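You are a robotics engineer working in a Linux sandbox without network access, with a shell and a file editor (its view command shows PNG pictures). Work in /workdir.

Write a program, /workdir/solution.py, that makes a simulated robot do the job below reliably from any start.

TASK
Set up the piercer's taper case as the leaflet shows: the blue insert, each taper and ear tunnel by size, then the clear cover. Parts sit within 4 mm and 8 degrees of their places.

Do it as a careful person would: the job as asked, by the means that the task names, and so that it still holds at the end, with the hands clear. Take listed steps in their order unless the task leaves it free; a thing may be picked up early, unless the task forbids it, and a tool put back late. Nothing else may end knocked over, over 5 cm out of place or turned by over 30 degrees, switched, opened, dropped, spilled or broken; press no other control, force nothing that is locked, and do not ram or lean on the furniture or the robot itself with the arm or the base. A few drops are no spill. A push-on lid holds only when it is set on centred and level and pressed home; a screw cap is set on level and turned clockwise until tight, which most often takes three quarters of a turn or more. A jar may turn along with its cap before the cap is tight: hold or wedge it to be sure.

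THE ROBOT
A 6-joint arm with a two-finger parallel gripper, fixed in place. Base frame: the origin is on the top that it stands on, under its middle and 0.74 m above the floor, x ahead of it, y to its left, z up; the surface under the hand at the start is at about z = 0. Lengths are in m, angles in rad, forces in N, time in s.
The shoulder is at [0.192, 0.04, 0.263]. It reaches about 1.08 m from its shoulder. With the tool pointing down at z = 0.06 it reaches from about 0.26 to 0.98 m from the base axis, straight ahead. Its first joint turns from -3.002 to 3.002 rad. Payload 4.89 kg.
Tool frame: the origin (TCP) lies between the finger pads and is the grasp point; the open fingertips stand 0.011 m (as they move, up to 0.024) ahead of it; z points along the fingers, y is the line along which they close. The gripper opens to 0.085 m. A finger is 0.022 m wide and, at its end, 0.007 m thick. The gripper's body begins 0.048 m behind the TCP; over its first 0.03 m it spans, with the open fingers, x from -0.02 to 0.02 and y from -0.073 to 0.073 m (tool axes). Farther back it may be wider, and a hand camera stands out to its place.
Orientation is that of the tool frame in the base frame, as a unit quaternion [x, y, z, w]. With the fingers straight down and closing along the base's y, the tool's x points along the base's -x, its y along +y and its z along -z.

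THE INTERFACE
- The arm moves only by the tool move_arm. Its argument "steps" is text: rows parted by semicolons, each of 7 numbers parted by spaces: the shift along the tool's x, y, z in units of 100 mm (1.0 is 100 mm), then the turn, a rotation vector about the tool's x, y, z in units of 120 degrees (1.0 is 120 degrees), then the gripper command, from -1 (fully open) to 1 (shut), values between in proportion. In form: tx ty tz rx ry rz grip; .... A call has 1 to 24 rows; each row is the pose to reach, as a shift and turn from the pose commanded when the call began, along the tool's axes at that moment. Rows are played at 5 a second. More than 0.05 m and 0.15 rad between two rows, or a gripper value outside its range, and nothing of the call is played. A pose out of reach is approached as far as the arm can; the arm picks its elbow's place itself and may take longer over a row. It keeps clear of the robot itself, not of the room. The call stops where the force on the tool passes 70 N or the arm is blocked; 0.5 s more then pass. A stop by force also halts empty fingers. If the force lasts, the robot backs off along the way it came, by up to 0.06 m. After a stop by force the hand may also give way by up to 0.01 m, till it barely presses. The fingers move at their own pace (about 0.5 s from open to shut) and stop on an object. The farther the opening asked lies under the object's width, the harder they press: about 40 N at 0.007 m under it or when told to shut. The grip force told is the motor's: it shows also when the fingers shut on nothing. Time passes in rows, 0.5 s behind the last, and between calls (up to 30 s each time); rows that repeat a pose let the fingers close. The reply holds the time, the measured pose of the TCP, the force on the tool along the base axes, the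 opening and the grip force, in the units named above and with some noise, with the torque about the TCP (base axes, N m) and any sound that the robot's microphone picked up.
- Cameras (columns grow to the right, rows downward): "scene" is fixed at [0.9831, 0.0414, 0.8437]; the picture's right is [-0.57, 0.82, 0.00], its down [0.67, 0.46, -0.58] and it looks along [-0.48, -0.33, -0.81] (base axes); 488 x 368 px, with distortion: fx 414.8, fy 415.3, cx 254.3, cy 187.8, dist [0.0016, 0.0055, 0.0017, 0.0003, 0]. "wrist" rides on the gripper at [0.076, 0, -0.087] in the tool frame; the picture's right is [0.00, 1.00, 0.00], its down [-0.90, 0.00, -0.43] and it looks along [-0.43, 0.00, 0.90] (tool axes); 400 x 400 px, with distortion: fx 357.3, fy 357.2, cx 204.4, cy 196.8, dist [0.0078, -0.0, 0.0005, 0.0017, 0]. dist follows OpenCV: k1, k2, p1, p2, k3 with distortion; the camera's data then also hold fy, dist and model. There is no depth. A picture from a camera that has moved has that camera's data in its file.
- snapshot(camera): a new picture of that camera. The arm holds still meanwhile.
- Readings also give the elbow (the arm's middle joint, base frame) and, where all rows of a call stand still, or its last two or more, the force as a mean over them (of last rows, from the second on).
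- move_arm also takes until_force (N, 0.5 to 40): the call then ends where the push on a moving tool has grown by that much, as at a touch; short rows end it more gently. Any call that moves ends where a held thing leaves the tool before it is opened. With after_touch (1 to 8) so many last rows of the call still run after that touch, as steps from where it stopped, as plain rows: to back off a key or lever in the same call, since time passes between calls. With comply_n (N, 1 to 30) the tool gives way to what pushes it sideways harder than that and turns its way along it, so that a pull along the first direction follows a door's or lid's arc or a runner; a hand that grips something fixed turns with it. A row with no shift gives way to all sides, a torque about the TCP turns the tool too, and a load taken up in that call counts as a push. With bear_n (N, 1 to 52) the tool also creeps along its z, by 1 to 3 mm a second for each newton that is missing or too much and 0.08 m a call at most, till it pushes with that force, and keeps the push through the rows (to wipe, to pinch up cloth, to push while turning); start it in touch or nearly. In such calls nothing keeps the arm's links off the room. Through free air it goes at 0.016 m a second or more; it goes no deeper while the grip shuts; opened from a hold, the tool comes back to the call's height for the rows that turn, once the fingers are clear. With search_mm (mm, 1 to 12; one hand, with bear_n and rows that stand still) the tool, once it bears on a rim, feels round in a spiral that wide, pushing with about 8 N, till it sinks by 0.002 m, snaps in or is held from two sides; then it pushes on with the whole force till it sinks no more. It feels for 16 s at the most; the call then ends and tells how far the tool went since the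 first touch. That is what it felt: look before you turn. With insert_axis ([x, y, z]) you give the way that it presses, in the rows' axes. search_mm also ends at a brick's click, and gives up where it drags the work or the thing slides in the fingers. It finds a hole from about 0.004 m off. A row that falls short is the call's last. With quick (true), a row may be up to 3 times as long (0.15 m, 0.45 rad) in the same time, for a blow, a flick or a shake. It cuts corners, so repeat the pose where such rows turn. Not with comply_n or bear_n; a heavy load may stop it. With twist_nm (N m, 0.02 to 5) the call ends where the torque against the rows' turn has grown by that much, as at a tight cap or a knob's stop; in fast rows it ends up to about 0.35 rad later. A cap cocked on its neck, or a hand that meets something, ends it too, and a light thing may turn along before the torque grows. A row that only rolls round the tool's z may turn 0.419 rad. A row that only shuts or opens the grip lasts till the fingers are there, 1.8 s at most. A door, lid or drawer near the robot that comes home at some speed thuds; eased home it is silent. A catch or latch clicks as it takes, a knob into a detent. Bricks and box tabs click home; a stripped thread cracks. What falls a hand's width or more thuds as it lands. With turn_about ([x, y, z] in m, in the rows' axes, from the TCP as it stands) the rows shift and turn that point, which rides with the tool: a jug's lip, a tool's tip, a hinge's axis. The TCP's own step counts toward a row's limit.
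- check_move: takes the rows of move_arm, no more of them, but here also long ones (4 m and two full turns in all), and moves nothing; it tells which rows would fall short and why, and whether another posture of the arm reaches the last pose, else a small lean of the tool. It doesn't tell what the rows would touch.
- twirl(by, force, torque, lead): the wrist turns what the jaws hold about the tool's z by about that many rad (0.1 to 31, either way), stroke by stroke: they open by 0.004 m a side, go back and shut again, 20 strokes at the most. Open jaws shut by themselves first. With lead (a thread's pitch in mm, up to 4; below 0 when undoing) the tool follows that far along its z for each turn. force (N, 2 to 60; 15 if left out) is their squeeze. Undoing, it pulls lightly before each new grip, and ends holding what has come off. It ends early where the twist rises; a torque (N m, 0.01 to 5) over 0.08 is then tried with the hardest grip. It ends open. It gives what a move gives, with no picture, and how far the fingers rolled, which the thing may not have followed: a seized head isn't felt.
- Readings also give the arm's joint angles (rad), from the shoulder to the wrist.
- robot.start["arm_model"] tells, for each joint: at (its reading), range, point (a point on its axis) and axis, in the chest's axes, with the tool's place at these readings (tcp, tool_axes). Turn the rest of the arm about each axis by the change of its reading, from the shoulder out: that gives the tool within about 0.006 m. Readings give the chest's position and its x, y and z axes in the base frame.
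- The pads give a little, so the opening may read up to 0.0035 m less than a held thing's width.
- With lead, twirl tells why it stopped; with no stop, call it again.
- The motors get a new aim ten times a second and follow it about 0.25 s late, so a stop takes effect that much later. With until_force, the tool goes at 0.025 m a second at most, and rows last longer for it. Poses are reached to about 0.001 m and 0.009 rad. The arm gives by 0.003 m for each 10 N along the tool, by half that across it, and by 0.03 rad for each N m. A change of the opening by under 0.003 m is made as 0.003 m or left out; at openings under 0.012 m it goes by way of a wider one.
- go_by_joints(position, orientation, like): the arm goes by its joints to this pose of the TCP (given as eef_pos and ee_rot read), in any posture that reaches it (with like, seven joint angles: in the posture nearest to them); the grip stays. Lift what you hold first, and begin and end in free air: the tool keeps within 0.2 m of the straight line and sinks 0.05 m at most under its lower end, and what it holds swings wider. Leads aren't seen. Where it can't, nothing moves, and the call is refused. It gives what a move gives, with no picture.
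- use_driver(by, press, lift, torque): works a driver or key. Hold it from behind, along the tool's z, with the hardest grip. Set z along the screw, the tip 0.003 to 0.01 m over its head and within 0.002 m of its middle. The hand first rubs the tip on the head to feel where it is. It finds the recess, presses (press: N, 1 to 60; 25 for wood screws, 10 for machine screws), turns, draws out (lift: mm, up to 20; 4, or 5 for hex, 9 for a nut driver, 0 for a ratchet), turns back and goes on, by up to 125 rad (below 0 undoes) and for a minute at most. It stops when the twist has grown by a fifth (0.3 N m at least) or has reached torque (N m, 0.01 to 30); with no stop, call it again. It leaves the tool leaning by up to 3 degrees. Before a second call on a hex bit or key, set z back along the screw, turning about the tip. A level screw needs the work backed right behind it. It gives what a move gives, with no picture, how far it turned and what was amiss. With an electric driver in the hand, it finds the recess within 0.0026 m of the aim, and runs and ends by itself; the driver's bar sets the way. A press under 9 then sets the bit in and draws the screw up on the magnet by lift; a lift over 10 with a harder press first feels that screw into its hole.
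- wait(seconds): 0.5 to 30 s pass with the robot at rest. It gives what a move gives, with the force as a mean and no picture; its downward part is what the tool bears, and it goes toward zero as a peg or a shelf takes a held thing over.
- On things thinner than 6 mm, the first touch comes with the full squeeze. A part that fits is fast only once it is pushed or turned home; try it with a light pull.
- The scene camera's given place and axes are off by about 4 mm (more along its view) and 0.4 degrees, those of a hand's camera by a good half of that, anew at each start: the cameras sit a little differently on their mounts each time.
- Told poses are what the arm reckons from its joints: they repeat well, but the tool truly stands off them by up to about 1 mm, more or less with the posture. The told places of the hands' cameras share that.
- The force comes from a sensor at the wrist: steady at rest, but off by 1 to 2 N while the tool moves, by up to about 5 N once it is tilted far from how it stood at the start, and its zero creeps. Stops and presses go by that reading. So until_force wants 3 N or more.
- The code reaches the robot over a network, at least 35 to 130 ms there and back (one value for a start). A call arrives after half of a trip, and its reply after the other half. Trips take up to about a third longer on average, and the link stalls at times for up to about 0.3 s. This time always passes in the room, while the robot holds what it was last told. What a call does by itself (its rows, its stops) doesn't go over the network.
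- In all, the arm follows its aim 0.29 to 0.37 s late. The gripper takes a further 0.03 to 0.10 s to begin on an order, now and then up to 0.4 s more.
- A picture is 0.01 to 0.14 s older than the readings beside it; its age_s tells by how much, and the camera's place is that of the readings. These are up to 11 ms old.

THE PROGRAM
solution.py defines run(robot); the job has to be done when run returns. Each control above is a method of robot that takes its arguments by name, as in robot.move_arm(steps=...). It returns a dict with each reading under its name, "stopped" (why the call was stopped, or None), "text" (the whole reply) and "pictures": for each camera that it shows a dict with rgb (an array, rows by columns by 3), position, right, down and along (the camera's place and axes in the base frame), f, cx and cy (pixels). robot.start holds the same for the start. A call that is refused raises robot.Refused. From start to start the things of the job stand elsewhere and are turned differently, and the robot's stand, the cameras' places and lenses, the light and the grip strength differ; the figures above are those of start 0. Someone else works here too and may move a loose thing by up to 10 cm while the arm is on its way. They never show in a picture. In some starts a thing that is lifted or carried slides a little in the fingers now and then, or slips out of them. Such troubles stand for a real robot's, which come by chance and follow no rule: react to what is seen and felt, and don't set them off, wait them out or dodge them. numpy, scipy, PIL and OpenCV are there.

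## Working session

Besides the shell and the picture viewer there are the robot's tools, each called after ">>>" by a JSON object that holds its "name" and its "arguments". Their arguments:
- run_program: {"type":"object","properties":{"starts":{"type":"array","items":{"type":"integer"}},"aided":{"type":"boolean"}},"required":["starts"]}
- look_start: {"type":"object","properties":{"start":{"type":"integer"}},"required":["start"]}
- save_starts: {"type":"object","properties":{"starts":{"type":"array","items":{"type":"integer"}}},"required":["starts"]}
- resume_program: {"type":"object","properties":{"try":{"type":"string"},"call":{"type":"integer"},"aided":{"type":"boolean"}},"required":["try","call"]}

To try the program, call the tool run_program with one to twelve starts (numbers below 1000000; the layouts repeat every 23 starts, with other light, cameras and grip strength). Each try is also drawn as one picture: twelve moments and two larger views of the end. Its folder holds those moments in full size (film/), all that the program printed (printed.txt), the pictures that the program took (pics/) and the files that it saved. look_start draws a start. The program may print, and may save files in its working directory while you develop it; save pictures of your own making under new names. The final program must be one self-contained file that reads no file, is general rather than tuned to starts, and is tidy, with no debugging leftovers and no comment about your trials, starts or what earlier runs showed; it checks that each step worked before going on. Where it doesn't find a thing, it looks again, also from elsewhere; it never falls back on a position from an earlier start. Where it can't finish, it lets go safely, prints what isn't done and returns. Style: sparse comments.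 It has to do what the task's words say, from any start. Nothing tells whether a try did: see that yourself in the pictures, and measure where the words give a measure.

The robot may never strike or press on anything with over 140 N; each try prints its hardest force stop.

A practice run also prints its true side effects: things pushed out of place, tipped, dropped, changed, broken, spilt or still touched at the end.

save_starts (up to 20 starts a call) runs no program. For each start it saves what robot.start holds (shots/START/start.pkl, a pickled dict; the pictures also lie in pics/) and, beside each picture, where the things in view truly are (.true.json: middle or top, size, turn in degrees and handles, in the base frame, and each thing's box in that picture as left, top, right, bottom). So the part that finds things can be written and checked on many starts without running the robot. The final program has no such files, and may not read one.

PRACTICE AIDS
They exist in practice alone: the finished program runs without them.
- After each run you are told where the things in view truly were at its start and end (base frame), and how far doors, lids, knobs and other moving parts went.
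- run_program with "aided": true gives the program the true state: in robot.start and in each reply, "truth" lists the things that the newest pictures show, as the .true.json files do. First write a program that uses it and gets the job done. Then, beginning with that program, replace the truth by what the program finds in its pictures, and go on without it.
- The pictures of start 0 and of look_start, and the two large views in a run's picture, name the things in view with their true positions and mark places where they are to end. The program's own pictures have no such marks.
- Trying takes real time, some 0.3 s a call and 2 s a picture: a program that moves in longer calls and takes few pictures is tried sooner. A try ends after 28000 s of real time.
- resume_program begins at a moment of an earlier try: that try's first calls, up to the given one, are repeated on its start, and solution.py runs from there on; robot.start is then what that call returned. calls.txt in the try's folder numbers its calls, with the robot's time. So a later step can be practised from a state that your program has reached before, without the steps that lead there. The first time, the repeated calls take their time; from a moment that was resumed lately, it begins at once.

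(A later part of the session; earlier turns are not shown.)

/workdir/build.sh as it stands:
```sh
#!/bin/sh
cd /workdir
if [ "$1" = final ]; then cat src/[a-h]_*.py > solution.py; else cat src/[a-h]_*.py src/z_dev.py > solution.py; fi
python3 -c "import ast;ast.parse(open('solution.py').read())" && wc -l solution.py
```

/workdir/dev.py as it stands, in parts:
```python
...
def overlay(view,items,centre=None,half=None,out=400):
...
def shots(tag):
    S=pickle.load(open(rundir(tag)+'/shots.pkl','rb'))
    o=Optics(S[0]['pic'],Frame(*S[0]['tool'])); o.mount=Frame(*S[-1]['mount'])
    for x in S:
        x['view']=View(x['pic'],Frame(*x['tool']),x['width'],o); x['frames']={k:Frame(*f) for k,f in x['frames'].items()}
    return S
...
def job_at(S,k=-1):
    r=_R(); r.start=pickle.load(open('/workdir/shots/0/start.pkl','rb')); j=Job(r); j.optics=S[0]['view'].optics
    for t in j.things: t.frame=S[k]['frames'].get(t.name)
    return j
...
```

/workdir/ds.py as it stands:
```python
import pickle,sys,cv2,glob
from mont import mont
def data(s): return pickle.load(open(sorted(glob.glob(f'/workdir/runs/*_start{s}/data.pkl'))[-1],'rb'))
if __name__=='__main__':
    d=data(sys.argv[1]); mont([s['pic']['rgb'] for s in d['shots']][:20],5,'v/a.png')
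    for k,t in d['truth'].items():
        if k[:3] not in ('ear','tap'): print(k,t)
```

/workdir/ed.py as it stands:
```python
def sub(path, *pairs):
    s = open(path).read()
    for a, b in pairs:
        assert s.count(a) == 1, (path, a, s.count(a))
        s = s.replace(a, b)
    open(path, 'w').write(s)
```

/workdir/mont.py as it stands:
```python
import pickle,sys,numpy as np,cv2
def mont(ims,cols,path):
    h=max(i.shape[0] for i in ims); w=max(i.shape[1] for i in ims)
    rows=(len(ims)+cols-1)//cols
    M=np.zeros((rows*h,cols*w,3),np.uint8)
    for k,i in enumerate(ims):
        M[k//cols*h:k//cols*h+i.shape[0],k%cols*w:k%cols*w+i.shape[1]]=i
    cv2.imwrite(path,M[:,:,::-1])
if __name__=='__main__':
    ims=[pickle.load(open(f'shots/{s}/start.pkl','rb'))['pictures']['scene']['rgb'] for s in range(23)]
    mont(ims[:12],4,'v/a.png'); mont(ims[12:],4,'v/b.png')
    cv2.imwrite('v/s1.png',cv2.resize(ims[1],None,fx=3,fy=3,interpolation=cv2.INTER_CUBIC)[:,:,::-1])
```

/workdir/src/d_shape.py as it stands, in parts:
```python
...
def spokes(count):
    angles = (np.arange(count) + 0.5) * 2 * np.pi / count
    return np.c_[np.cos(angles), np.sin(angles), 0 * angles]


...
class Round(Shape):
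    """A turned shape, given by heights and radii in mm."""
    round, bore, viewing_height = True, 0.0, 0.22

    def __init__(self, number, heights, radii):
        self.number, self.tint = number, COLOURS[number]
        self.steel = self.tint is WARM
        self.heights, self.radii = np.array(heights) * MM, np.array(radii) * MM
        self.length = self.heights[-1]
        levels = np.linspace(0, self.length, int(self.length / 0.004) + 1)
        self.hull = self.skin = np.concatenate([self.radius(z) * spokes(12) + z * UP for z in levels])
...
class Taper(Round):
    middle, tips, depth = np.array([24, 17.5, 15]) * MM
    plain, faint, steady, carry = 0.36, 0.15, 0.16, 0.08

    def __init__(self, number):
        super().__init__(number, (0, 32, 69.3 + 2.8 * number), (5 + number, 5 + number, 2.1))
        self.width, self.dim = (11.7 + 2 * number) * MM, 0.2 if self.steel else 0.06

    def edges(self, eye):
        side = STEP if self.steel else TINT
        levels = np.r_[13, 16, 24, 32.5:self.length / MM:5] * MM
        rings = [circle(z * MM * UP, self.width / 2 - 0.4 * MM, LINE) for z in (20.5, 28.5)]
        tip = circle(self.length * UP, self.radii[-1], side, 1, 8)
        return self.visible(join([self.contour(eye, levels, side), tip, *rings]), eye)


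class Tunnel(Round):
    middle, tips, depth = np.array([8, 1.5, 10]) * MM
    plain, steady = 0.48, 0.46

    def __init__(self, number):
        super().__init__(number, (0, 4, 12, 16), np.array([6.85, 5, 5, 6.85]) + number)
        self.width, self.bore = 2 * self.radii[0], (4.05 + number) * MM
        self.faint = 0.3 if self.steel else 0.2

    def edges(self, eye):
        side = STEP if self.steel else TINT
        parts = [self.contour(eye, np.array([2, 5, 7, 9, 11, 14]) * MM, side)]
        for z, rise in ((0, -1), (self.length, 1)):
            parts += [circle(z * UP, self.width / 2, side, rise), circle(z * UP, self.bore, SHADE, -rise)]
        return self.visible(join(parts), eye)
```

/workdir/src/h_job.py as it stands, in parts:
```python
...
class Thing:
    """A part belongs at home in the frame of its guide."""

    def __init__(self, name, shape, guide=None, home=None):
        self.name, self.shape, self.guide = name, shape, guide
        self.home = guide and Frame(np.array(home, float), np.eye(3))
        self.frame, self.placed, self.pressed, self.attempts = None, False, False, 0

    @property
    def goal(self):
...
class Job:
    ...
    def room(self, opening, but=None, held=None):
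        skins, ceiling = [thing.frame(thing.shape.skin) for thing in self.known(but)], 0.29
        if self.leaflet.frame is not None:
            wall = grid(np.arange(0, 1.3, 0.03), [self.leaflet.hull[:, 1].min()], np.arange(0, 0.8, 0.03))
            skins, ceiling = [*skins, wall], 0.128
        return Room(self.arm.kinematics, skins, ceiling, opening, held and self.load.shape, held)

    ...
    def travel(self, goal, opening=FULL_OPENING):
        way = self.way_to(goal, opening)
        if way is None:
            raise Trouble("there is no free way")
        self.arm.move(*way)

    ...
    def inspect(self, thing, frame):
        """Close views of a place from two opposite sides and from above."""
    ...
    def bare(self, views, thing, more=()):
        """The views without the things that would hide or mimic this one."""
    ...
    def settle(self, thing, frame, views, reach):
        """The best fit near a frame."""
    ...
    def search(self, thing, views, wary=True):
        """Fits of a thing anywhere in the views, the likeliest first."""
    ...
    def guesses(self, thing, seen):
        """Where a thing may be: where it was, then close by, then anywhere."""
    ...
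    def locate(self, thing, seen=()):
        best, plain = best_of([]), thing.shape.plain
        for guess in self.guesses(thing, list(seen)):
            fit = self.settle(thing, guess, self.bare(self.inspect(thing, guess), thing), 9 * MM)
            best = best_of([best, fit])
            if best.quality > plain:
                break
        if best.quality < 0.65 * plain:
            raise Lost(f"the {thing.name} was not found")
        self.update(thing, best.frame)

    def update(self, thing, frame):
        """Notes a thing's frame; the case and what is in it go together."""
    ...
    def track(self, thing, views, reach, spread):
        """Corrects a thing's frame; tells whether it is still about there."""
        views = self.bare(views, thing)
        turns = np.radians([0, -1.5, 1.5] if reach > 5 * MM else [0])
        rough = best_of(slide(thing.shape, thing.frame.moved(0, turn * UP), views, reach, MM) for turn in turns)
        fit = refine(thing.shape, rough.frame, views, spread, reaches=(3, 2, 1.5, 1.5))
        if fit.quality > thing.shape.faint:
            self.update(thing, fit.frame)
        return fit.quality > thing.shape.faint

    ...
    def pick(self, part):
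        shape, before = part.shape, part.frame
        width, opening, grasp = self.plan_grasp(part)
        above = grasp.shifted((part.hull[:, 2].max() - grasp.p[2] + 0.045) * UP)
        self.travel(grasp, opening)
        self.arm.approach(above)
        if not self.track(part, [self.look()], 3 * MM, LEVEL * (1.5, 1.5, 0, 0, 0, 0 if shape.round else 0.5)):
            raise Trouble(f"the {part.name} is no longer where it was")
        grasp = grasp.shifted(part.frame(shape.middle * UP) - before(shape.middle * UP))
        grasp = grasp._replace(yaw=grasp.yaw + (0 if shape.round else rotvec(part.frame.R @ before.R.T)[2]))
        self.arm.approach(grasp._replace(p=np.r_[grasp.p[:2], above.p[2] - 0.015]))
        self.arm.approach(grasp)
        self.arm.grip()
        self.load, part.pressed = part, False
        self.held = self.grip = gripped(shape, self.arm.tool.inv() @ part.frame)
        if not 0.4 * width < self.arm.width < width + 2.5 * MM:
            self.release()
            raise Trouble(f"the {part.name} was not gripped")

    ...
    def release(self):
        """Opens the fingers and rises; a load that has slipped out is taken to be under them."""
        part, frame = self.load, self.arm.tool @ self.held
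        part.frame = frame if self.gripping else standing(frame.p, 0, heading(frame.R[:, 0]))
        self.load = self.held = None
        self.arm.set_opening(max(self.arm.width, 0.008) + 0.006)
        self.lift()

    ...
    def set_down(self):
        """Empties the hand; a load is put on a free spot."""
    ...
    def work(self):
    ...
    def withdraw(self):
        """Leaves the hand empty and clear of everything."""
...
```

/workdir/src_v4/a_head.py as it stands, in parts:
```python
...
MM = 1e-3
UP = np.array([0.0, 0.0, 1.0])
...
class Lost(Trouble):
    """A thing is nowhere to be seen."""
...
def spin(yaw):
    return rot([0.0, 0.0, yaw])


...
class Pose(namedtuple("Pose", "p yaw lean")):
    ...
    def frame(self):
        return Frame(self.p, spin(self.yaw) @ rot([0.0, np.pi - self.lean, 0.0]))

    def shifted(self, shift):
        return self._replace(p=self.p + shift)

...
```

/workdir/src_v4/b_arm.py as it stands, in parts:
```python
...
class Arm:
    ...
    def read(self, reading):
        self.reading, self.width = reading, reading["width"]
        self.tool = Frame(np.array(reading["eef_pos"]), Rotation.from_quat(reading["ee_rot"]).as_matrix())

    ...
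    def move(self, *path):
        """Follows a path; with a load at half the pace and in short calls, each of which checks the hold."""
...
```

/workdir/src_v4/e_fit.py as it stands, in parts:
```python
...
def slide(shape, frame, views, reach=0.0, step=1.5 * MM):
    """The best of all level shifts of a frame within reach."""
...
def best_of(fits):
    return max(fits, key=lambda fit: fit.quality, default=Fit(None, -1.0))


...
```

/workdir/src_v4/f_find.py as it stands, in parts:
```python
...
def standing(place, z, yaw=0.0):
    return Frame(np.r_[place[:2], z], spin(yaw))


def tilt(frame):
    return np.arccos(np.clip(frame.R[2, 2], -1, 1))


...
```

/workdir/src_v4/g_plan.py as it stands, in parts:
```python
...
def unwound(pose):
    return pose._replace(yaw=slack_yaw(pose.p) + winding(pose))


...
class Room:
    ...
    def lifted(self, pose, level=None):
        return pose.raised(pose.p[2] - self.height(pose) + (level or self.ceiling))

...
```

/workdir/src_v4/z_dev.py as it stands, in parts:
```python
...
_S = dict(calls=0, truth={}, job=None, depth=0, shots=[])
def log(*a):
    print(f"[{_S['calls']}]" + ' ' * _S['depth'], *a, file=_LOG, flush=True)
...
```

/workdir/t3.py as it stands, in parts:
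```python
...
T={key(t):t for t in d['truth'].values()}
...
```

```bash
cd /workdir && cat dev.py | head -60; cat t11.py
```

```text
import pickle,glob,sys,time,numpy as np,cv2
from mont import mont
from ds import data
import os
for f in ('a_head','b_arm','c_view','d_shape','e_fit','f_find','g_plan','h_job'):
    if os.path.exists(f'/workdir/src/{f}.py'): exec(compile(open(f'/workdir/src/{f}.py').read(),f'/workdir/src/{f}.py','exec'))
np.set_printoptions(precision=2,suppress=True,linewidth=200)
S=(46,47,50,51,55,58,61,62,64,66)
def tool_of(r): return Frame(np.array(r['eef_pos']),Rotation.from_quat(r['ee_rot']).as_matrix())
def load(s,d=None):
    d=d or data(s); sh=d['shots']
    o=Optics(sh[0]['pic'],tool_of(sh[0]['reading'])); V={}
    for x in sh: V.setdefault(x['tag'],[]).append(View(x['pic'],tool_of(x['reading']),x['reading']['width'],o))
    return d,o,V
def gray(a,lo,hi): return cv2.cvtColor(np.clip((a-lo)/(hi-lo)*255,0,255).astype(np.uint8),cv2.COLOR_GRAY2RGB)
def level(x,y,z,yaw): return Frame(np.array([x,y,z],float),spin(yaw))
def tframe(t,shape):
    c=np.array(t['centre']); yaw=np.radians(t['yaw'])
    if not shape.round: return level(c[0],c[1],max(0,c[2]-t['size'][2]/2) if c[2]-t['size'][2]/2>.002 else 0,yaw)
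    R=spin(yaw)@rot([0,np.radians(t['tilt']),0]); return Frame(c-R[:,2]*shape.length/2,R)
def overlay(view,items,centre=None,half=None,out=400):
    if centre is None: c=np.array([199.5,199.5]); half=200
    else: c=view.project(centre)
    k=out/(2*half); M=np.array([[k,0,out/2-k*c[0]],[0,k,out/2-k*c[1]]])
    im=cv2.warpAffine(view.rgb,M,(out,out),flags=cv2.INTER_CUBIC)
    for shape,frame in items:
        tr=Trace(shape,frame,view)
        for p,kd,sh in zip(tr.pixels,tr.kinds,tr.shown):
            q=M@np.r_[p,1]
            if sh: cv2.circle(im,tuple(int(v*16) for v in q),18,[(255,255,0),(0,255,0),(255,0,0),(0,255,255),(255,0,255)][kd],-1,cv2.LINE_AA,4)
    return im
def ortho(view,frame,z,w,h,res):
    u=(np.arange(int(w/res))+.5)*res-w/2; v=h/2-(np.arange(int(h/res))+.5)*res
    U,Vv=np.meshgrid(u,v); uv=view.project(frame(np.stack([U,Vv,0*U+z],-1)))
    return cv2.remap(view.rgb/(view.optics.cast*view.level).astype(np.float32),uv.astype(np.float32),None,cv2.INTER_CUBIC),view.shows(uv)
def calibrated(s,fresh=False):
    d,o,V=load(s); C=Case(); f=tframe(d['truth']['taper case'],C); v=V['taper case']
    if os.path.exists(f'cache/{s}.pkl') and not fresh:
        m,f,q=pickle.load(open(f'cache/{s}.pkl','rb')); o.mount=Frame(*m); f=Frame(*f)
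    else:
        f,q=calibrate(C,f,v); pickle.dump((tuple(o.mount),tuple(f),q),open(f'cache/{s}.pkl','wb'))
    return d,o,V,f,q
def rundir(tag): return sorted(glob.glob(f'/workdir/runs/*{tag}'))[-1]
def shots(tag):
    S=pickle.load(open(rundir(tag)+'/shots.pkl','rb'))
    o=Optics(S[0]['pic'],Frame(*S[0]['tool'])); o.mount=Frame(*S[-1]['mount'])
    for x in S:
        x['view']=View(x['pic'],Frame(*x['tool']),x['width'],o); x['frames']={k:Frame(*f) for k,f in x['frames'].items()}
    return S
class _R: pass
def job_at(S,k=-1):
    r=_R(); r.start=pickle.load(open('/workdir/shots/0/start.pkl','rb')); j=Job(r); j.optics=S[0]['view'].optics
    for t in j.things: t.frame=S[k]['frames'].get(t.name)
    return j
def key(t):
    n = t['name']; w = round(t['size'][0] * 1000)
    return {'taper': f'{w-2} mm taper', 'ear tunnel': f'{w-4} mm ear tunnel', 'taper case': 'case', 'taper insert': 'insert', 'case cover': 'cover', 'drip board': 'board', 'drying rack': 'rack'}.get(n, n)
from dev import *
for tag,name in (('012_start9','18 mm taper'),('012_start2','18 mm taper'),('012_start0','14 mm ear tunnel')):
    X=shots(tag); j=job_at(X); j.spots=np.array(X[-1]['spots'])
    x0=[y for y in X if y.get('spots') is not None][0]
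    j.rack.shape.add_cups(j.rack.frame.inv()([x0['frames'][f'{10+2*i} mm taper'].p for i in range(6)]))
    part=[t for t in j.things if t.name==name][0]; shape=part.shape; t0=time.time()
    w,o,pose=j.plan_grasp(part); print(tag,w,o,pose.p*1e3,np.degrees([pose.yaw,pose.lean]),'station',(part.frame.inv()(pose.frame([0,0,.013])))*1e3,j.room(o,but=part).hand_gap(pose),time.time()-t0)
    j.load=part; j.held=gripped(shape,pose.frame.inv()@part.frame); print(j.held.p*1e3,np.degrees(upright_lean(shape,j.held)))
    room=j.room(shape.width+.012,held=j.held)
    gaps = room.tree.query(np.c_[j.spots, np.zeros(len(j.spots))])[0]
    costs = 20 * np.maximum(0, shape.hull[:, 0].max() + 0.07 - gaps)
    costs += np.linalg.norm(j.spots - pose.p[:2], axis=1) + 3 * np.abs(np.hypot(*np.transpose(j.spots)) - 0.6)
    spots = [(costs[i], j.spots[i]) for i in np.argsort(costs)[:40:3]]
    p=j.choose(room,set_downs(shape,j.held,spots),0,.02); print(' down',p.p*1e3,np.degrees([p.yaw,p.lean]),room.hand_gap(p),np.degrees(tilt(p.frame@j.held)),time.time()-t0)
```

```bash
cd /workdir && cat > t26.py <<'E'
from dev import *
X=shots(sys.argv[1]); name=sys.argv[2]; calls=list(map(int,sys.argv[3:]))
j=job_at(X); T={t.name:t for t in j.things}[name]; ims=[];raw=[]
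for i,x in enumerate(X):
    if x['call'] in calls:
        f=next(y['frames'][name] for y in X[i:] if 'pick' in y['stack'] )
        c=f(T.shape.middle*UP); print(x['call'],slide(T.shape,f,[x['view']]).quality)
        ims.append(overlay(x['view'],[(T.shape,f)],c,45,300)); raw.append(overlay(x['view'],[],c,45,300))
mont(raw+ims,len(ims),'m.png')
E
python3 t26.py 023_start76 "20 mm ear tunnel" 551 553 555 560 603 628
```

```text
551 0.4682090136469627
553 0.5503968544376706
555 0.4764632022742069
560 0.19160988866066447
603 0.26435665208466197
628 0.4742733945128738
```

View /workdir/m.png

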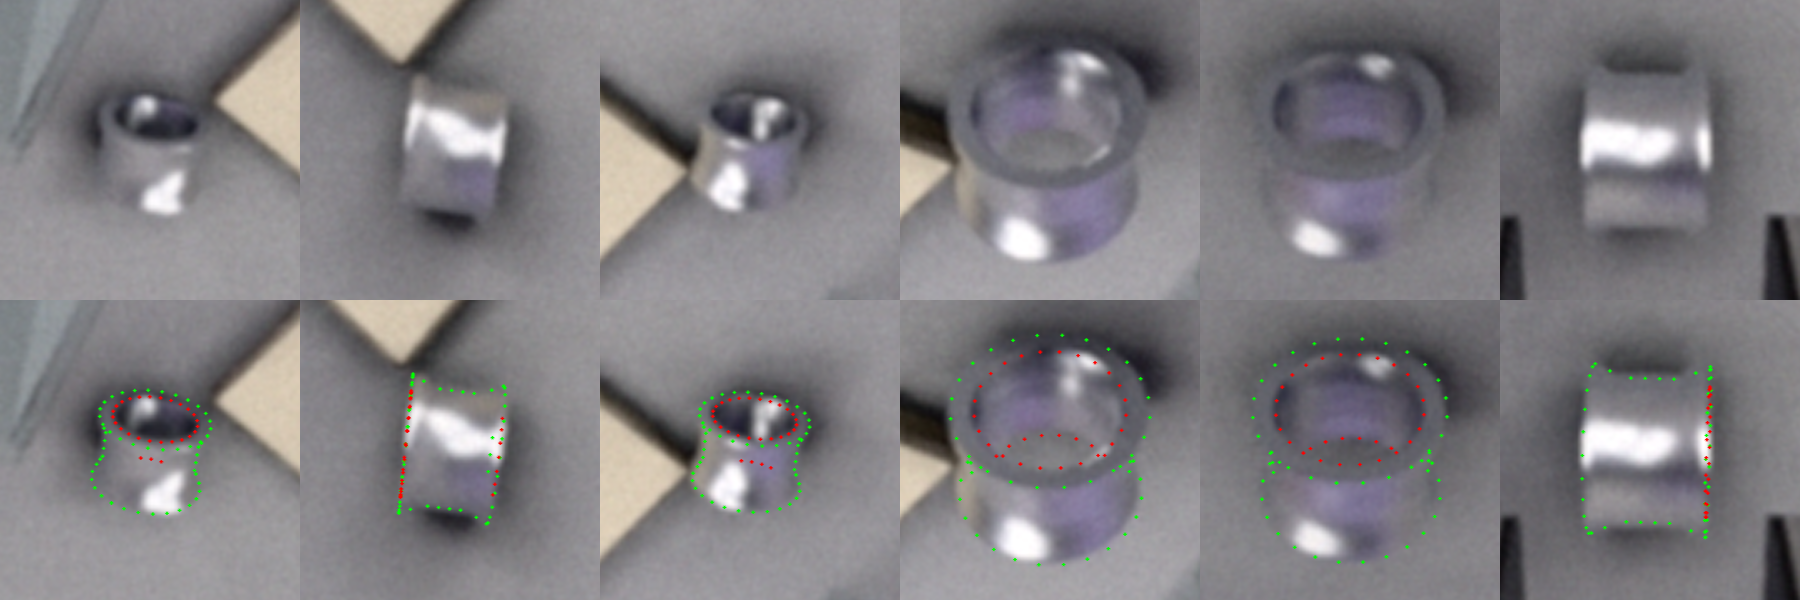

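```bash
cd /workdir && python3 - <<'E'
import glob,re,collections,numpy as np
np.set_printoptions(precision=1,suppress=True,linewidth=220)
D=collections.defaultdict(list)
for f in glob.glob('runs/02[03]*/log.txt')+glob.glob('runs/01[68]*/log.txt'):
    cur=None
    for l in open(f):
        m=re.search(r'located (\d+) mm (taper|ear tunnel) .*?\) tilt (\d+)',l)
        if m: cur=(int(m.group(1)),m.group(2),int(m.group(3)))
        elif 'located' in l and 'case' not in l: cur=None
        m=re.search(r'opening 0.0 -> (\S+)',l)
        if m and cur:
            w=cur[0]+(1.7 if cur[1]=='taper' else 3.7)
            D[cur[1],'up' if cur[2]<9 else 'lean' if cur[2]<57 else 'lying'].append(float(m.group(1))-w)
for k,v in sorted(D.items()): v=np.sort(v); print(k,len(v),v[:14],v[-4:])
E
```

```text
('ear tunnel', 'lean') 23 [-1.  -0.9 -0.9 -0.9 -0.8 -0.8 -0.6 -0.5 -0.2 -0.2 -0.2 -0.2 -0.2 -0.1] [0.  0.1 0.1 0.1]
('ear tunnel', 'lying') 23 [-23.7 -23.7  -7.6  -7.6  -7.6  -7.6  -7.6  -7.6  -7.6  -3.8  -3.7  -0.2  -0.2  -0.2] [0.  0.1 0.2 0.2]
('ear tunnel', 'up') 221 [-1.4 -1.4 -1.3 -1.3 -1.3 -1.3 -1.3 -1.3 -1.1 -1.  -1.  -1.  -1.  -1. ] [0.1 0.1 0.1 0.1]
('taper', 'lying') 7 [-2.1 -0.5 -0.5 -0.2 -0.1 -0.1  0. ] [-0.2 -0.1 -0.1  0. ]
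('taper', 'up') 224 [-0.6 -0.6 -0.6 -0.5 -0.5 -0.5 -0.5 -0.5 -0.5 -0.5 -0.4 -0.4 -0.3 -0.3] [0.1 0.1 0.1 0.1]
```

```bash
cd /workdir && python3 - <<'E'
from ed import sub
sub('src/d_shape.py',
("""    plain, steady = 0.48, 0.46
""","""    plain, steady = 0.48, 0.46
"""),
("""        self.faint = 0.3 if self.steel else 0.2
""",""),
("""    plain, faint, steady, carry = 0.36, 0.15, 0.16, 0.08""","""    plain, steady, carry = 0.36, 0.16, 0.08"""),
("""    round, bore, viewing_height = True, 0.0, 0.22""","""    round, bore, faint, viewing_height = True, 0.0, 0.12, 0.22"""),
)
sub('src/h_job.py',
('''        best, plain = best_of([]), thing.shape.plain
        for guess in self.guesses(thing, list(seen)):
            fit = self.settle(thing, guess, self.bare(self.inspect(thing, guess), thing), 9 * MM)
            best = best_of([best, fit])
            if best.quality > plain:
                break
        if best.quality < 0.65 * plain:
            raise Lost(f"the {thing.name} was not found")
        self.update(thing, best.frame)
''','''        def trust(fit):
            return fit.quality - 0.1 * sum(np.linalg.norm(fit.frame.p - miss) < 0.015 for miss in thing.misses)

        fits = []
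        for guess in self.guesses(thing, list(seen)):
            fit = self.settle(thing, guess, self.bare(self.inspect(thing, guess), thing), 9 * MM)
            if fit.quality > 0.65 * thing.shape.plain:
                fits.append(fit)
                if trust(fit) > thing.shape.plain:
                    break
        if not fits:
            raise Lost(f"the {thing.name} was not found")
        self.update(thing, max(fits, key=trust).frame)
'''),
('''        self.frame, self.placed, self.pressed, self.attempts = None, False, False, 0
''','''        self.frame, self.placed, self.pressed = None, False, False
        self.attempts, self.misses = 0, []
'''),
('''    """A part belongs at home in the frame of its guide."""''','''    """A part belongs at home in the frame of its guide; misses are places where the fingers did not find it."""'''),
('''        if not 0.4 * width < self.arm.width < width + 2.5 * MM:
            self.release()
''','''        if not (0.4 * width if isinstance(shape, Taper) else width - 4.5 * MM) < self.arm.width < width + 2.5 * MM:
            part.misses.append(part.frame.p)
            self.release()
'''),
)
E
cat > body.py <<'E'
j.work(); j.withdraw()
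E
python3 mkresume.py 023_start76 551 body.py
```

```text
1629 solution.py
resume 023_start76 at 550
```

>>> {"name": "resume_program", "arguments": {"try": "023_start76", "call": 550, "aided": true}}

```text
start 76: the program ran to its end; ended at 1455 s after 209 calls; force stops 0; side effects: none; picture: runs/024_start76/film.png
truly, at the start (base frame, m): taper case middle [0.659, -0.144, 0.007], turned -49.0 degrees; taper insert middle [0.667, -0.345, 0.008], turned 2.0 degrees; taper middle [0.915, -0.226, 0.041], turned -173.0 degrees; ear tunnel middle [0.385, -0.217, 0.014], turned 179.0 degrees; taper middle [0.867, -0.291, 0.042], turned -173.0 degrees; ear tunnel middle [0.525, -0.311, 0.008], turned 129.0 degrees; taper middle [0.978, -0.277, 0.044], turned -173.0 degrees; ear tunnel middle [0.375, -0.08, 0.008], turned 87.0 degrees; taper middle [0.971, -0.219, 0.045], turned -173.0 degrees; ear tunnel middle [0.343, -0.225, 0.014], turned 66.0 degrees; taper middle [0.922, -0.284, 0.047], turned -173.0 degrees; ear tunnel middle [0.425, -0.25, 0.012], turned 36.0 degrees; taper middle [0.881, -0.123, 0.042], turned -75.0 degrees; ear tunnel middle [0.397, -0.129, 0.011], turned 34.0 degrees; case cover middle [0.359, -0.372, 0.058], turned -165.0 degrees
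truly, at the end (base frame, m): taper case middle [0.66, -0.145, 0.007], turned -49.0 degrees; taper insert middle [0.677, -0.13, 0.012], turned -49.0 degrees; taper middle [0.618, -0.063, 0.039], turned -86.0 degrees; ear tunnel middle [0.585, -0.094, 0.012], turned 174.0 degrees; taper middle [0.641, -0.088, 0.04], turned 93.0 degrees; ear tunnel middle [0.605, -0.118, 0.012], turned 100.0 degrees; taper middle [0.663, -0.113, 0.042], turned -72.0 degrees; ear tunnel middle [0.628, -0.144, 0.012], turned 52.0 degrees; taper middle [0.686, -0.14, 0.043], turned 18.0 degrees; ear tunnel middle [0.65, -0.17, 0.012], turned 37.0 degrees; taper middle [0.708, -0.167, 0.045], turned -87.0 degrees; ear tunnel middle [0.674, -0.197, 0.012], turned -162.0 degrees; taper middle [0.733, -0.194, 0.046], turned 11.0 degrees; ear tunnel middle [0.698, -0.225, 0.012], turned 57.0 degrees; case cover middle [0.661, -0.146, 0.062], turned 131.0 degrees; drying rack middle [0.919, -0.255, 0.009], turned -173.0 degrees
Trying again, as the load slipped.
```

```bash
cd /workdir && grep -v " settle\|seated [0-9]\|track insert\|track case" runs/024_start76/log.txt | cut -c1-170 | head -50
```

```text
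[550] install 20 mm ear tunnel t=1074.2 cpu=1
[562]  search 20 mm ear tunnel q 0.43 (482.7,-249.8,11.3) tilt 85 err [ 2.7 -2.8  0.3] true tilt 90 cpu=4
[568]  search 20 mm ear tunnel q 0.42 (476.1,-233.5,11.3) tilt 93 err [-3.9 13.5  0.3] true tilt 90 cpu=5
[574]  survey t=1117.7 cpu=5
[597]  search 20 mm ear tunnel q 0.48 (482.6,-247.1,9.8) tilt 92 err [ 2.6 -0.1 -1.2] true tilt 90 cpu=9
[603]  search 20 mm ear tunnel q 0.43 (711.3,-253.8,11.1) tilt 22 err [231.3  -6.8   0.1] true tilt 90 cpu=10
[609]  search 20 mm ear tunnel q 0.40 (758.6,-209.5,8.2) tilt 1 err [278.6  37.5  -2.8] true tilt 90 cpu=10
[615]  search 20 mm ear tunnel q 0.39 (475.6,-240.1,10.7) tilt 89 err [-4.4  6.9 -0.3] true tilt 90 cpu=11
[621]  located 20 mm ear tunnel (478.9,-246.7,12.0) tilt 92 err [-1.1  0.3  1. ] true tilt 90
[623]  track cover True q 0.59 (358.5,-372.3,58.0) yaw 14.8 tilt 0.0 err [-0.5 -0.3  0. ] true yaw -165.0 tilt 0
[623]  pick 20 mm ear tunnel t=1196.8 cpu=12
[623]   chose (485.0,-242.7,27.5) yaw -147 lean 35 gap 0.1
[626]   track 20 mm ear tunnel True q 0.20 (480.8,-243.7,12.0) tilt 92 err [0.8 3.3 1. ] true tilt 90
[629]   opening 0.0 -> 23.6 44.6
[629]  chose (553.5,-267.8,22.3) yaw -30 lean -57 gap 10.3
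[629]  way (2, 'level 55')
[634]  feel 4 off [ 0.2 -0.1  2.8] mrad [-2.3 -3.9  0.9] F [-1.6, -0.4, -0.9] T [0.04, 0.01, -0.11]
[635]  opening 29.6 -> 29.3 0.0
[636]  released
[636] install 20 mm ear tunnel t=1229.3 cpu=15
[642]  located 20 mm ear tunnel (539.9,-259.8,8.0) tilt 0 err [-0.1  0.2 -5. ] true tilt 178
[644]  track cover True q 0.62 (359.0,-371.8,58.0) yaw 14.9 tilt 0.0 err [-0.   0.2  0. ] true yaw -165.0 tilt 0
[644]  pick 20 mm ear tunnel t=1243.0 cpu=16
[644]   chose (539.9,-259.8,25.2) yaw -210 lean 0 gap 15.4
[647]   track 20 mm ear tunnel True q 0.71 (539.7,-259.4,8.0) tilt 0 err [-0.3  0.6 -5. ] true tilt 178
[650]   TRUTH 20 mm ear tunnel moved [0.54, -0.26, 0.013] -> [0.54, -0.26, 0.008] tilt 180
[650]   opening 0.0 -> 23.6 45.2
[650]  place 20 mm ear tunnel t=1256.1 cpu=16
[650]   chose (697.9,-223.9,29.8) yaw 76 lean 0 gap 1.5
[650]   way (2, 'level 55')
[658]   hold slid -0.0 [ 0.6  0.  25.8] lean 0.1 w 23.6 (697.9,-224.1,63.5) tilt 0 err [-0.1  0.9  0.5] true tilt 180
[660]   hold slid 0.0 [ 0.6  0.  25.8] lean 0.1 w 23.6 (697.6,-224.4,56.4) tilt 0 err [-0.4  0.6  0.4] true tilt 180
[662]   feel 4 off [ 0.3 -0.   0.1] mrad [-6.8  3.8  5.5] F [0.1, -1.2, 0.4] T [0.16, -0.03, -0.01]
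[663]   opening 29.6 -> 29.3 0.0
[664]   released
[670] review t=1290.9 cpu=17
[676]  located case (659.2,-143.8,7.0) yaw -48.9 tilt 0.0 err [-0.8  0.2  0. ] true yaw -49.0 tilt 0
[682] install cover t=1307.0 cpu=19
[688]  located cover (358.7,-371.9,58.0) yaw 14.9 tilt 0.0 err [-0.3  0.1  0. ] true yaw -165.0 tilt 0
[688]  pick cover t=1319.5 cpu=20
[688]   chose (358.7,-371.9,125.0) yaw 15 lean 0 gap 114.5
[692]   track cover True q 0.54 (359.7,-372.0,58.0) yaw 15.0 tilt 0.0 err [ 0.7 -0.   0. ] true yaw -165.0 tilt 0
[695]   opening 0.0 -> 16.1 45.3
[695]  place cover t=1334.2 cpu=20
[695]   chose (659.5,-143.8,128.8) yaw -49 lean -0 gap 118.0
[695]   way (2, 'level 105')
[696]   STOP stopped in row 5: the held thing left the tool; the commanded pose is now the measured one | [] F [0.1, -0.7, -0.4] T [0.09, 0.0, -0.01]
[696]   TROUBLE in place : the load slipped w 0.0 at [ 360.  -372.3  217.9]
[697] opening 14.0 -> 13.9 0.0
[697] released
```

```bash
cd /workdir && python3 - <<'E'
from ed import sub
sub('src/h_job.py',
('''        if fit.quality > thing.shape.faint:
            self.update''','''        if fit.quality > max(thing.shape.faint, 0.3):
            self.update'''))
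E
python3 - <<'E'
import glob,re,numpy as np
n=0;picks=0
for f in sorted(glob.glob('/workdir/runs/02[03]*/log.txt')+glob.glob('/workdir/runs/01[689]*/log.txt')):
    n+=1; cur=None; case=None; src=None
    L=open(f).read().split('\n')
    for i,l in enumerate(L):
        m=re.search(r'pick (.*) t=',l)
        if m: cur=m.group(1); picks+=1; mm=re.search(r'chose \((.*?)\)',L[i+1]); src=mm and np.array(eval(mm.group(1)))
        m=re.search(r'calibrated True .*? \((.*?)\) yaw (\S+)',l)
        if m: case=np.array(eval(m.group(1))); yaw=np.radians(float(m.group(2)))
        m=re.search(r'TROUBLE.*(slipped|left the tool).* w (\S+) at \[(.*?)\]',l)
        if m:
            p=np.array(list(map(float,m.group(3).split()))); d=p[:2]-case[:2]; c,s=np.cos(yaw),np.sin(yaw)
            print(f.split('/')[3],cur,'w',m.group(2),'from pick %.0f'%np.linalg.norm((p-src)[:2]),'z %.0f'%p[2],'in case frame',np.round([c*d[0]+s*d[1],-s*d[0]+c*d[1]]))
print(n,picks)
E
```

```text
020_start15 14 mm taper w 0.0 from pick 271 z 148 in case frame [-45. -97.]
020_start17 16 mm ear tunnel w 18.6 from pick 21 z 132 in case frame [324.  14.]
020_start17 16 mm ear tunnel w 0.0 from pick 94 z 132 in case frame [260. -26.]
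020_start22 14 mm taper w 0.0 from pick 150 z 124 in case frame [  44. -195.]
020_start22 16 mm ear tunnel w 0.0 from pick 74 z 130 in case frame [-213.  108.]
020_start23 18 mm ear tunnel w 0.0 from pick 26 z 80 in case frame [151. -46.]
020_start23 cover w 0.0 from pick 1 z 202 in case frame [279. 191.]
020_start8 14 mm taper w 0.0 from pick 283 z 149 in case frame [-27. -64.]
023_start76 20 mm ear tunnel w 0.0 from pick 135 z 82 in case frame [ -50. -172.]
023_start78 10 mm ear tunnel w 0.0 from pick 152 z 130 in case frame [-108.   63.]
023_start88 14 mm taper w 6.8 from pick 20 z 148 in case frame [228. 171.]
40 662
```

```bash
cd /workdir && cat > drops.py <<'E'
rng=np.random.default_rng(SEED)
def attempt(P, f):
    j.chosen=[]; P.attempts+=1
    try:
        j.set_down(); f(P); j.shunned=[]
    except Trouble as e:
        j.shunned+=j.chosen; log('FAILED',e)
def rel(P):
    t=_S['truth'][P.name]; c=_S['truth']['case']; d=(np.array(t['centre'])-c['centre'])@spin(np.radians(c['yaw']))
    return f"at {(d+[0,0,.007])*1e3} tilt {t['tilt']} yaw {(t['yaw']-c['yaw']+180)%360-180}"
def drop(P):
    j.locate(P); j.pick(P); P.placed=False
    if tilt(P.frame)>0.2: j.set_down(); return
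    xy=rng.uniform([-.12,-.07],[.12,.07]); w=j.case.frame(np.r_[xy,0]); u=np.r_[spokes(12)[rng.integers(12),:2],0]
    pose=j.room(a.width,held=j.held).lifted(unwound(a.pose._replace(p=np.r_[w[:2],0])),0.105)
    j.travel(pose.shifted(-.04*u)); a.move(pose.shifted(-.04*u)); a.opening=a.width+.005; a.hold=0
    a.move(pose.shifted(-.02*u),pose,pose.shifted(.02*u))
    P.frame=standing(w,0); j.load=j.held=None; P.dropped=xy
for P in PARTS:
    stuck=False
    for k in range(N):
        P.dropped=None
        for _ in range(3):
            if P.dropped is None: attempt(P,drop)
        if P.dropped is None: break
        c0=_S['calls']; P.attempts=0; P.misses=[]; first=None; j.shunned=[]
        for n in range(6):
            if first is None:
                try: j.locate(P)
                except Trouble: pass
                first=rel(P)
            attempt(P,j.install)
            if P.placed: break
        log('DROP',P.name,P.dropped*1e3,'call',c0,'landed',first,'->','ok' if P.placed else 'STUCK '+rel(P),n+1)
        if not P.placed: break
    for _ in range(3):
        if not P.placed and P.dropped is None: attempt(P,j.install)
E
grep -n "install 10 mm taper\|install 10 mm ear" -A1 runs/023_start83/log.txt runs/023_start90/log.txt | cut -c1-120; sed -n '62,70p' runs/023_start83/calls.txt
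```

```text
runs/023_start83/log.txt:54:[76] install 10 mm taper t=160.4 cpu=52
runs/023_start83/log.txt-55-[82]   settle 10 mm taper q 0.56 (842.5,-174.2,40.6) tilt 0 err [ 0.5 -0.2 -0.4] true tilt 0
--
runs/023_start83/log.txt:174:[259] install 10 mm ear tunnel t=522.0 cpu=63
runs/023_start83/log.txt-175-[265]   settle 10 mm ear tunnel q 0.71 (339.4,-242.2,14.0) tilt 0 err [ 0.4 -0.2  0. ] true
--
runs/023_start90/log.txt:54:[79] install 10 mm taper t=169.8 cpu=40
runs/023_start90/log.txt-55-[85]   settle 10 mm taper q 0.65 (874.4,-277.9,40.6) tilt 0 err [ 0.4  0.1 -0.4] true tilt 0
--
runs/023_start90/log.txt:174:[264] install 10 mm ear tunnel t=527.1 cpu=51
runs/023_start90/log.txt-175-[270]   settle 10 mm ear tunnel q 0.74 (379.8,-254.0,14.0) tilt 0 err [-0.2 -0.   0. ] true
62 132.1 s move_arm
63 133.8 s move_arm
64 135.6 s move_arm
65 137.3 s move_arm
66 138.5 s move_arm
67 143.8 s move_arm
68 145.6 s move_arm
69 147.1 s move_arm
70 148.7 s move_arm
```

```bash
cd /workdir && (echo "SEED=1; N=3; PARTS=j.tunnels"; cat drops.py) > body.py && python3 mkresume.py 023_start90 266 body.py
```

```text
1629 solution.py
resume 023_start90 at 265
```

>>> {"name": "resume_program", "arguments": {"try": "023_start90", "call": 265, "aided": true}}

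```text
start 90: the program ran to its end; ended at 4562 s after 2184 calls; force stops 0; side effects: wj case is still touched; picture: runs/025_start90/film.png
truly, at the start (base frame, m): taper case middle [0.609, -0.231, 0.007], turned -179.0 degrees; taper insert middle [0.595, -0.347, 0.008], turned -5.0 degrees; taper middle [0.874, -0.278, 0.041], turned 144.0 degrees; ear tunnel middle [0.38, -0.254, 0.014], turned 51.0 degrees; taper middle [0.795, -0.292, 0.042], turned 144.0 degrees; ear tunnel middle [0.585, -0.009, 0.008], turned -115.0 degrees; taper middle [0.885, -0.358, 0.044], turned 144.0 degrees; ear tunnel middle [0.32, -0.138, 0.008], turned -2.0 degrees; taper middle [0.919, -0.312, 0.045], turned 144.0 degrees; ear tunnel middle [0.213, -0.254, 0.008], turned 110.0 degrees; taper middle [0.84, -0.325, 0.047], turned 144.0 degrees; ear tunnel middle [0.417, -0.271, 0.014], turned -1.0 degrees; taper middle [0.662, -0.024, 0.042], turned -75.0 degrees; ear tunnel middle [0.451, -0.055, 0.008], turned -163.0 degrees; case cover middle [0.32, -0.363, 0.058], turned -178.0 degrees; drip board middle [0.354, -0.22, 0.003], turned 179.0 degrees
truly, at the end (base frame, m): taper case middle [0.612, -0.233, 0.007], turned -179.0 degrees; taper insert middle [0.613, -0.254, 0.012], turned -178.0 degrees; taper middle [0.7, -0.252, 0.039], turned 58.0 degrees; ear tunnel middle [0.699, -0.206, 0.012], turned -42.0 degrees; taper middle [0.669, -0.253, 0.04], turned -138.0 degrees; taper middle [0.635, -0.254, 0.042], turned -123.0 degrees; ear tunnel middle [0.633, -0.208, 0.012], turned -18.0 degrees; taper middle [0.6, -0.255, 0.043], turned -123.0 degrees; ear tunnel middle [0.6, 0.0, 0.008], turned -73.0 degrees; ear tunnel middle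 [0.658, -0.192, 0.012], turned -166.0 degrees; case cover middle [0.32, -0.363, 0.058], turned -178.0 degrees; drying rack middle [0.857, -0.302, 0.009], turned 144.0 degrees; drip board middle [0.354, -0.22, 0.003], turned 179.0 degrees; leaflet middle [0.719, -0.534, 0.133], turned -178.0 degrees
```

```bash
cd /workdir && grep "DROP\|FAILED\|Error\|STOP" runs/025_start90/log.txt | cut -c1-200
```

```text
[333] DROP 10 mm ear tunnel [ 2.8 63.1] call 282 landed at [39.3 72.3  8. ] tilt 0 yaw -131.0 -> ok 1
[400] DROP 10 mm ear tunnel [107.7 -26.3] call 350 landed at [135.    1.6   8. ] tilt 0 yaw 52.0 -> ok 1
[468] DROP 10 mm ear tunnel [-18.4  45.9] call 416 landed at [-28.5  83.5   8. ] tilt 0 yaw -47.0 -> ok 1
[602] DROP 12 mm ear tunnel [ 11.9 -66.1] call 484 landed at [-14.7 -38.7  12. ] tilt 0 yaw 55.0 -> ok 1
[735] DROP 12 mm ear tunnel [60.8  5.3] call 618 landed at [ 66.5 -29.2  12. ] tilt 0 yaw 57.0 -> ok 1
[845] FAILED the 12 mm ear tunnel is no longer where it was
[857] FAILED the 12 mm ear tunnel is no longer where it was
[874] FAILED the 12 mm ear tunnel was not gripped
[965] FAILED there is no room for the fingers at the 12 mm ear tunnel
[1071] FAILED something is in the way
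[1085] FAILED something is in the way
[1085] DROP 12 mm ear tunnel [ 69.2 -27.6] call 751 landed at [ 64.6 -25.1  11. ] tilt 90 yaw -6.0 -> STUCK at [ 63.6 -26.1  11. ] tilt 90 yaw -7.0 6
[1183] FAILED something is in the way
[1200] FAILED something is in the way
[1214] FAILED something is in the way
[1246] DROP 14 mm ear tunnel [-11.2 -51.2] call 1104 landed at [-38.4 -24.3  12. ] tilt 0 yaw -177.0 -> ok 4
[1366]  STOP stopped in row 5: the held thing left the tool; the commanded pose is now the measured one | [] F [-1.0, 0.4, -0.5] T [-0.06, -0.06, -0.08]
[1366] FAILED the load slipped
[1410] DROP 14 mm ear tunnel [-71.2 -33.3] call 1262 landed at [-105.4  -23.2   12. ] tilt 90 yaw -22.0 -> ok 3
[1566] DROP 14 mm ear tunnel [ 60.1 -30.7] call 1426 landed at [ 40.2 -43.7  12. ] tilt 90 yaw -27.0 -> ok 3
[1637] DROP 16 mm ear tunnel [115.4  64.6] call 1585 landed at [71.3 75.8  8. ] tilt 0 yaw -67.0 -> ok 1
[1780] FAILED something is in the way
[1797] FAILED something is in the way
[1811] FAILED something is in the way
[1825] FAILED something is in the way
[1839] FAILED something is in the way
[1853] FAILED something is in the way
[1853] DROP 16 mm ear tunnel [53.9  5.8] call 1653 landed at [ 91.3 -40.6  12. ] tilt 180 yaw -63.0 -> STUCK at [ 91.3 -40.6  12. ] tilt 180 yaw -63.0 6
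[1943] FAILED the 18 mm ear tunnel does not go in
[2000] FAILED the 18 mm ear tunnel does not go in
[2055] FAILED the 18 mm ear tunnel does not go in
[2113] FAILED the 18 mm ear tunnel does not go in
[2169] FAILED the 18 mm ear tunnel does not go in
[2228] FAILED the 18 mm ear tunnel does not go in
[2228] DROP 18 mm ear tunnel [-81.4  65.8] call 1871 landed at [-91.2 102.6   8. ] tilt 0 yaw 176.0 -> STUCK at [ 49.6 -22.9  26. ] tilt 0 yaw 178.0 6
[2376] FAILED something is in the way
[2393] FAILED something is in the way
[2407] FAILED something is in the way
[2421] FAILED something is in the way
[2435] FAILED something is in the way
[2449] FAILED something is in the way
[2449] DROP 20 mm ear tunnel [  3.9 -53.8] call 2250 landed at [-46.7 -40.2  12. ] tilt 0 yaw 13.0 -> STUCK at [-46.7 -40.2  12. ] tilt 0 yaw 13.0 6
```

```bash
cd /workdir; awk -F'[][]' '($2>=751&&$2<=1085)||($2>=1760&&$2<=1800)' runs/025_start90/log.txt | grep -v " settle\|search\|track cover\|TROUBLE\|survey\|way " | cut -c1-190 | head -90
```

```text
[833] located 12 mm ear tunnel (526.9,-265.3,26.6) tilt 91 err [-16.1 -58.3  15.6] true tilt 90
[833] install 12 mm ear tunnel t=1534.1 cpu=71
[839]  located 12 mm ear tunnel (524.2,-265.3,26.6) tilt 91 err [-18.8 -58.3  15.6] true tilt 90
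[841]  pick 12 mm ear tunnel t=1546.5 cpu=72
[841]   chose (524.3,-271.8,46.6) yaw 91 lean 30 gap 2.5
[845]   track 12 mm ear tunnel False q 0.00 (524.2,-265.3,26.6) tilt 91 err [-18.8 -58.3  15.6] true tilt 90
[845] FAILED the 12 mm ear tunnel is no longer where it was
[845] install 12 mm ear tunnel t=1558.2 cpu=72
[852]  located 12 mm ear tunnel (525.8,-265.6,26.6) tilt 89 err [-17.2 -58.6  15.6] true tilt 90
[854]  pick 12 mm ear tunnel t=1572.6 cpu=73
[854]   chose (525.9,-272.1,46.6) yaw 91 lean 30 gap 1.1
[857]   track 12 mm ear tunnel False q 0.00 (525.8,-265.6,26.6) tilt 89 err [-17.2 -58.6  15.6] true tilt 90
[857] FAILED the 12 mm ear tunnel is no longer where it was
[857] install 12 mm ear tunnel t=1582.6 cpu=73
[864]  located 12 mm ear tunnel (522.5,-265.0,26.6) tilt 93 err [-20.5 -58.   15.6] true tilt 90
[866]  pick 12 mm ear tunnel t=1597.2 cpu=74
[866]   chose nothing
[866]   chose (522.6,-272.4,46.0) yaw -89 lean -35 gap 2.9
[869]   track 12 mm ear tunnel True q 0.56 (520.4,-265.7,26.6) tilt 93 err [-22.6 -58.7  15.6] true tilt 90
[872]   TRUTH 20 mm taper moved [0.523, -0.256, 0.046] -> [0.52, -0.256, 0.046] tilt 3
[872]   opening 0.0 -> 21.6 41.0
[873]   opening 27.6 -> 27.6 0.0
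[874]   released
[874] FAILED the 12 mm ear tunnel was not gripped
[874] install 12 mm ear tunnel t=1612.6 cpu=74
[963]  located 12 mm ear tunnel (707.7,-250.7,12.3) tilt 88 err [164.7 -43.7   1.3] true tilt 90
[965]  pick 12 mm ear tunnel t=1760.8 cpu=85
[965]   chose nothing
[965]   chose nothing
[965]   chose nothing
[965]   chose nothing
[965]   chose nothing
[965]   chose nothing
[965]   chose nothing
[965]   chose nothing
[965]   chose nothing
[965]   chose nothing
[965]   chose nothing
[965]   chose nothing
[965] FAILED there is no room for the fingers at the 12 mm ear tunnel
[965] install 12 mm ear tunnel t=1760.8 cpu=90
[1064]  located 12 mm ear tunnel (510.0,-252.0,11.8) tilt 83 err [-33.  -45.    0.8] true tilt 90
[1066]  pick 12 mm ear tunnel t=1927.0 cpu=105
[1066]   chose nothing
[1066]   chose nothing
[1066]   chose nothing
[1066]   chose nothing
[1066]   chose nothing
[1066]   chose nothing
[1066]   chose nothing
[1066]   chose (502.5,-252.3,30.8) yaw 2 lean 35 gap -2.5
[1069]   track 12 mm ear tunnel True q 0.16 (510.0,-252.0,11.8) tilt 83 err [-33.  -45.    0.8] true tilt 90
[1071]   feel 6 off [-0.4 -1.1 14.7] mrad [-2.4 -0.4 -1.4] F [0.6, -2.3, 2.4] T [0.09, 0.18, 0.06]
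[1071] FAILED something is in the way
[1071] install 12 mm ear tunnel t=1944.4 cpu=110
[1072]  TRUTH 20 mm taper moved [0.523, -0.253, 0.046] -> [0.523, -0.251, 0.154] tilt 3
[1073]  TRUTH 20 mm taper moved [0.523, -0.251, 0.154] -> [0.523, -0.255, 0.046] tilt 0
[1073]  SOUND ['heard: thud']
[1078]  located 12 mm ear tunnel (510.2,-253.8,10.9) tilt 83 err [-32.8 -47.8  -0.1] true tilt 90
[1080]  pick 12 mm ear tunnel t=1961.5 cpu=111
[1080]   chose nothing
[1080]   chose nothing
[1080]   chose nothing
[1080]   chose nothing
[1080]   chose nothing
[1080]   chose nothing
[1080]   chose nothing
[1080]   chose nothing
[1080]   chose (502.8,-254.0,29.9) yaw 1 lean 35 gap -2.7
[1083]   track 12 mm ear tunnel True q 0.15 (510.2,-253.8,10.9) tilt 83 err [-32.8 -47.8  -0.1] true tilt 90
[1085]   feel 6 off [ 0.2 -0.5 15.5] mrad [-0.1  1.5 -1.7] F [-0.1, -1.6, 1.8] T [0.19, 0.12, 0.12]
[1085] FAILED something is in the way
[1085] DROP 12 mm ear tunnel [ 69.2 -27.6] call 751 landed at [ 64.6 -25.1  11. ] tilt 90 yaw -6.0 -> STUCK at [ 63.6 -26.1  11. ] tilt 90 yaw -7.0 6
[1767] located 16 mm ear tunnel (520.4,-193.7,12.0) tilt 0 err [0.4 0.3 0. ] true tilt 180
[1767] install 16 mm ear tunnel t=3242.2 cpu=199
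[1773]  located 16 mm ear tunnel (520.4,-193.6,12.0) tilt 0 err [0.4 0.4 0. ] true tilt 180
[1775]  pick 16 mm ear tunnel t=3254.8 cpu=200
[1775]   chose (520.4,-193.6,29.4) yaw -90 lean 0 gap 4.9
[1778]   track 16 mm ear tunnel True q 0.59 (520.4,-194.2,12.0) tilt 0 err [ 0.4 -0.2  0. ] true tilt 180
[1780]   feel 6 off [ 0.6 -0.2 10.5] mrad [-1.4 -4.2  0. ] F [-0.3, -0.8, 0.5] T [0.11, 0.02, -0.02]
[1780] FAILED something is in the way
[1780] install 16 mm ear tunnel t=3267.2 cpu=202
[1787]  located 16 mm ear tunnel (520.4,-193.6,12.0) tilt 0 err [0.4 0.4 0. ] true tilt 180
[1791]  pick 16 mm ear tunnel t=3291.0 cpu=202
[1791]   chose (520.4,-193.6,29.4) yaw 90 lean 0 gap 4.9
[1795]   track 16 mm ear tunnel True q 0.69 (520.4,-193.2,12.0) tilt 0 err [0.4 0.8 0. ] true tilt 180
[1797]   feel 6 off [0.1 0.1 7.3] mrad [-0.  -2.8  2.8] F [-2.6, 0.2, 1.9] T [0.08, -0.05, -0.02]
[1797] FAILED something is in the way
[1797] install 16 mm ear tunnel t=3312.3 cpu=204
```

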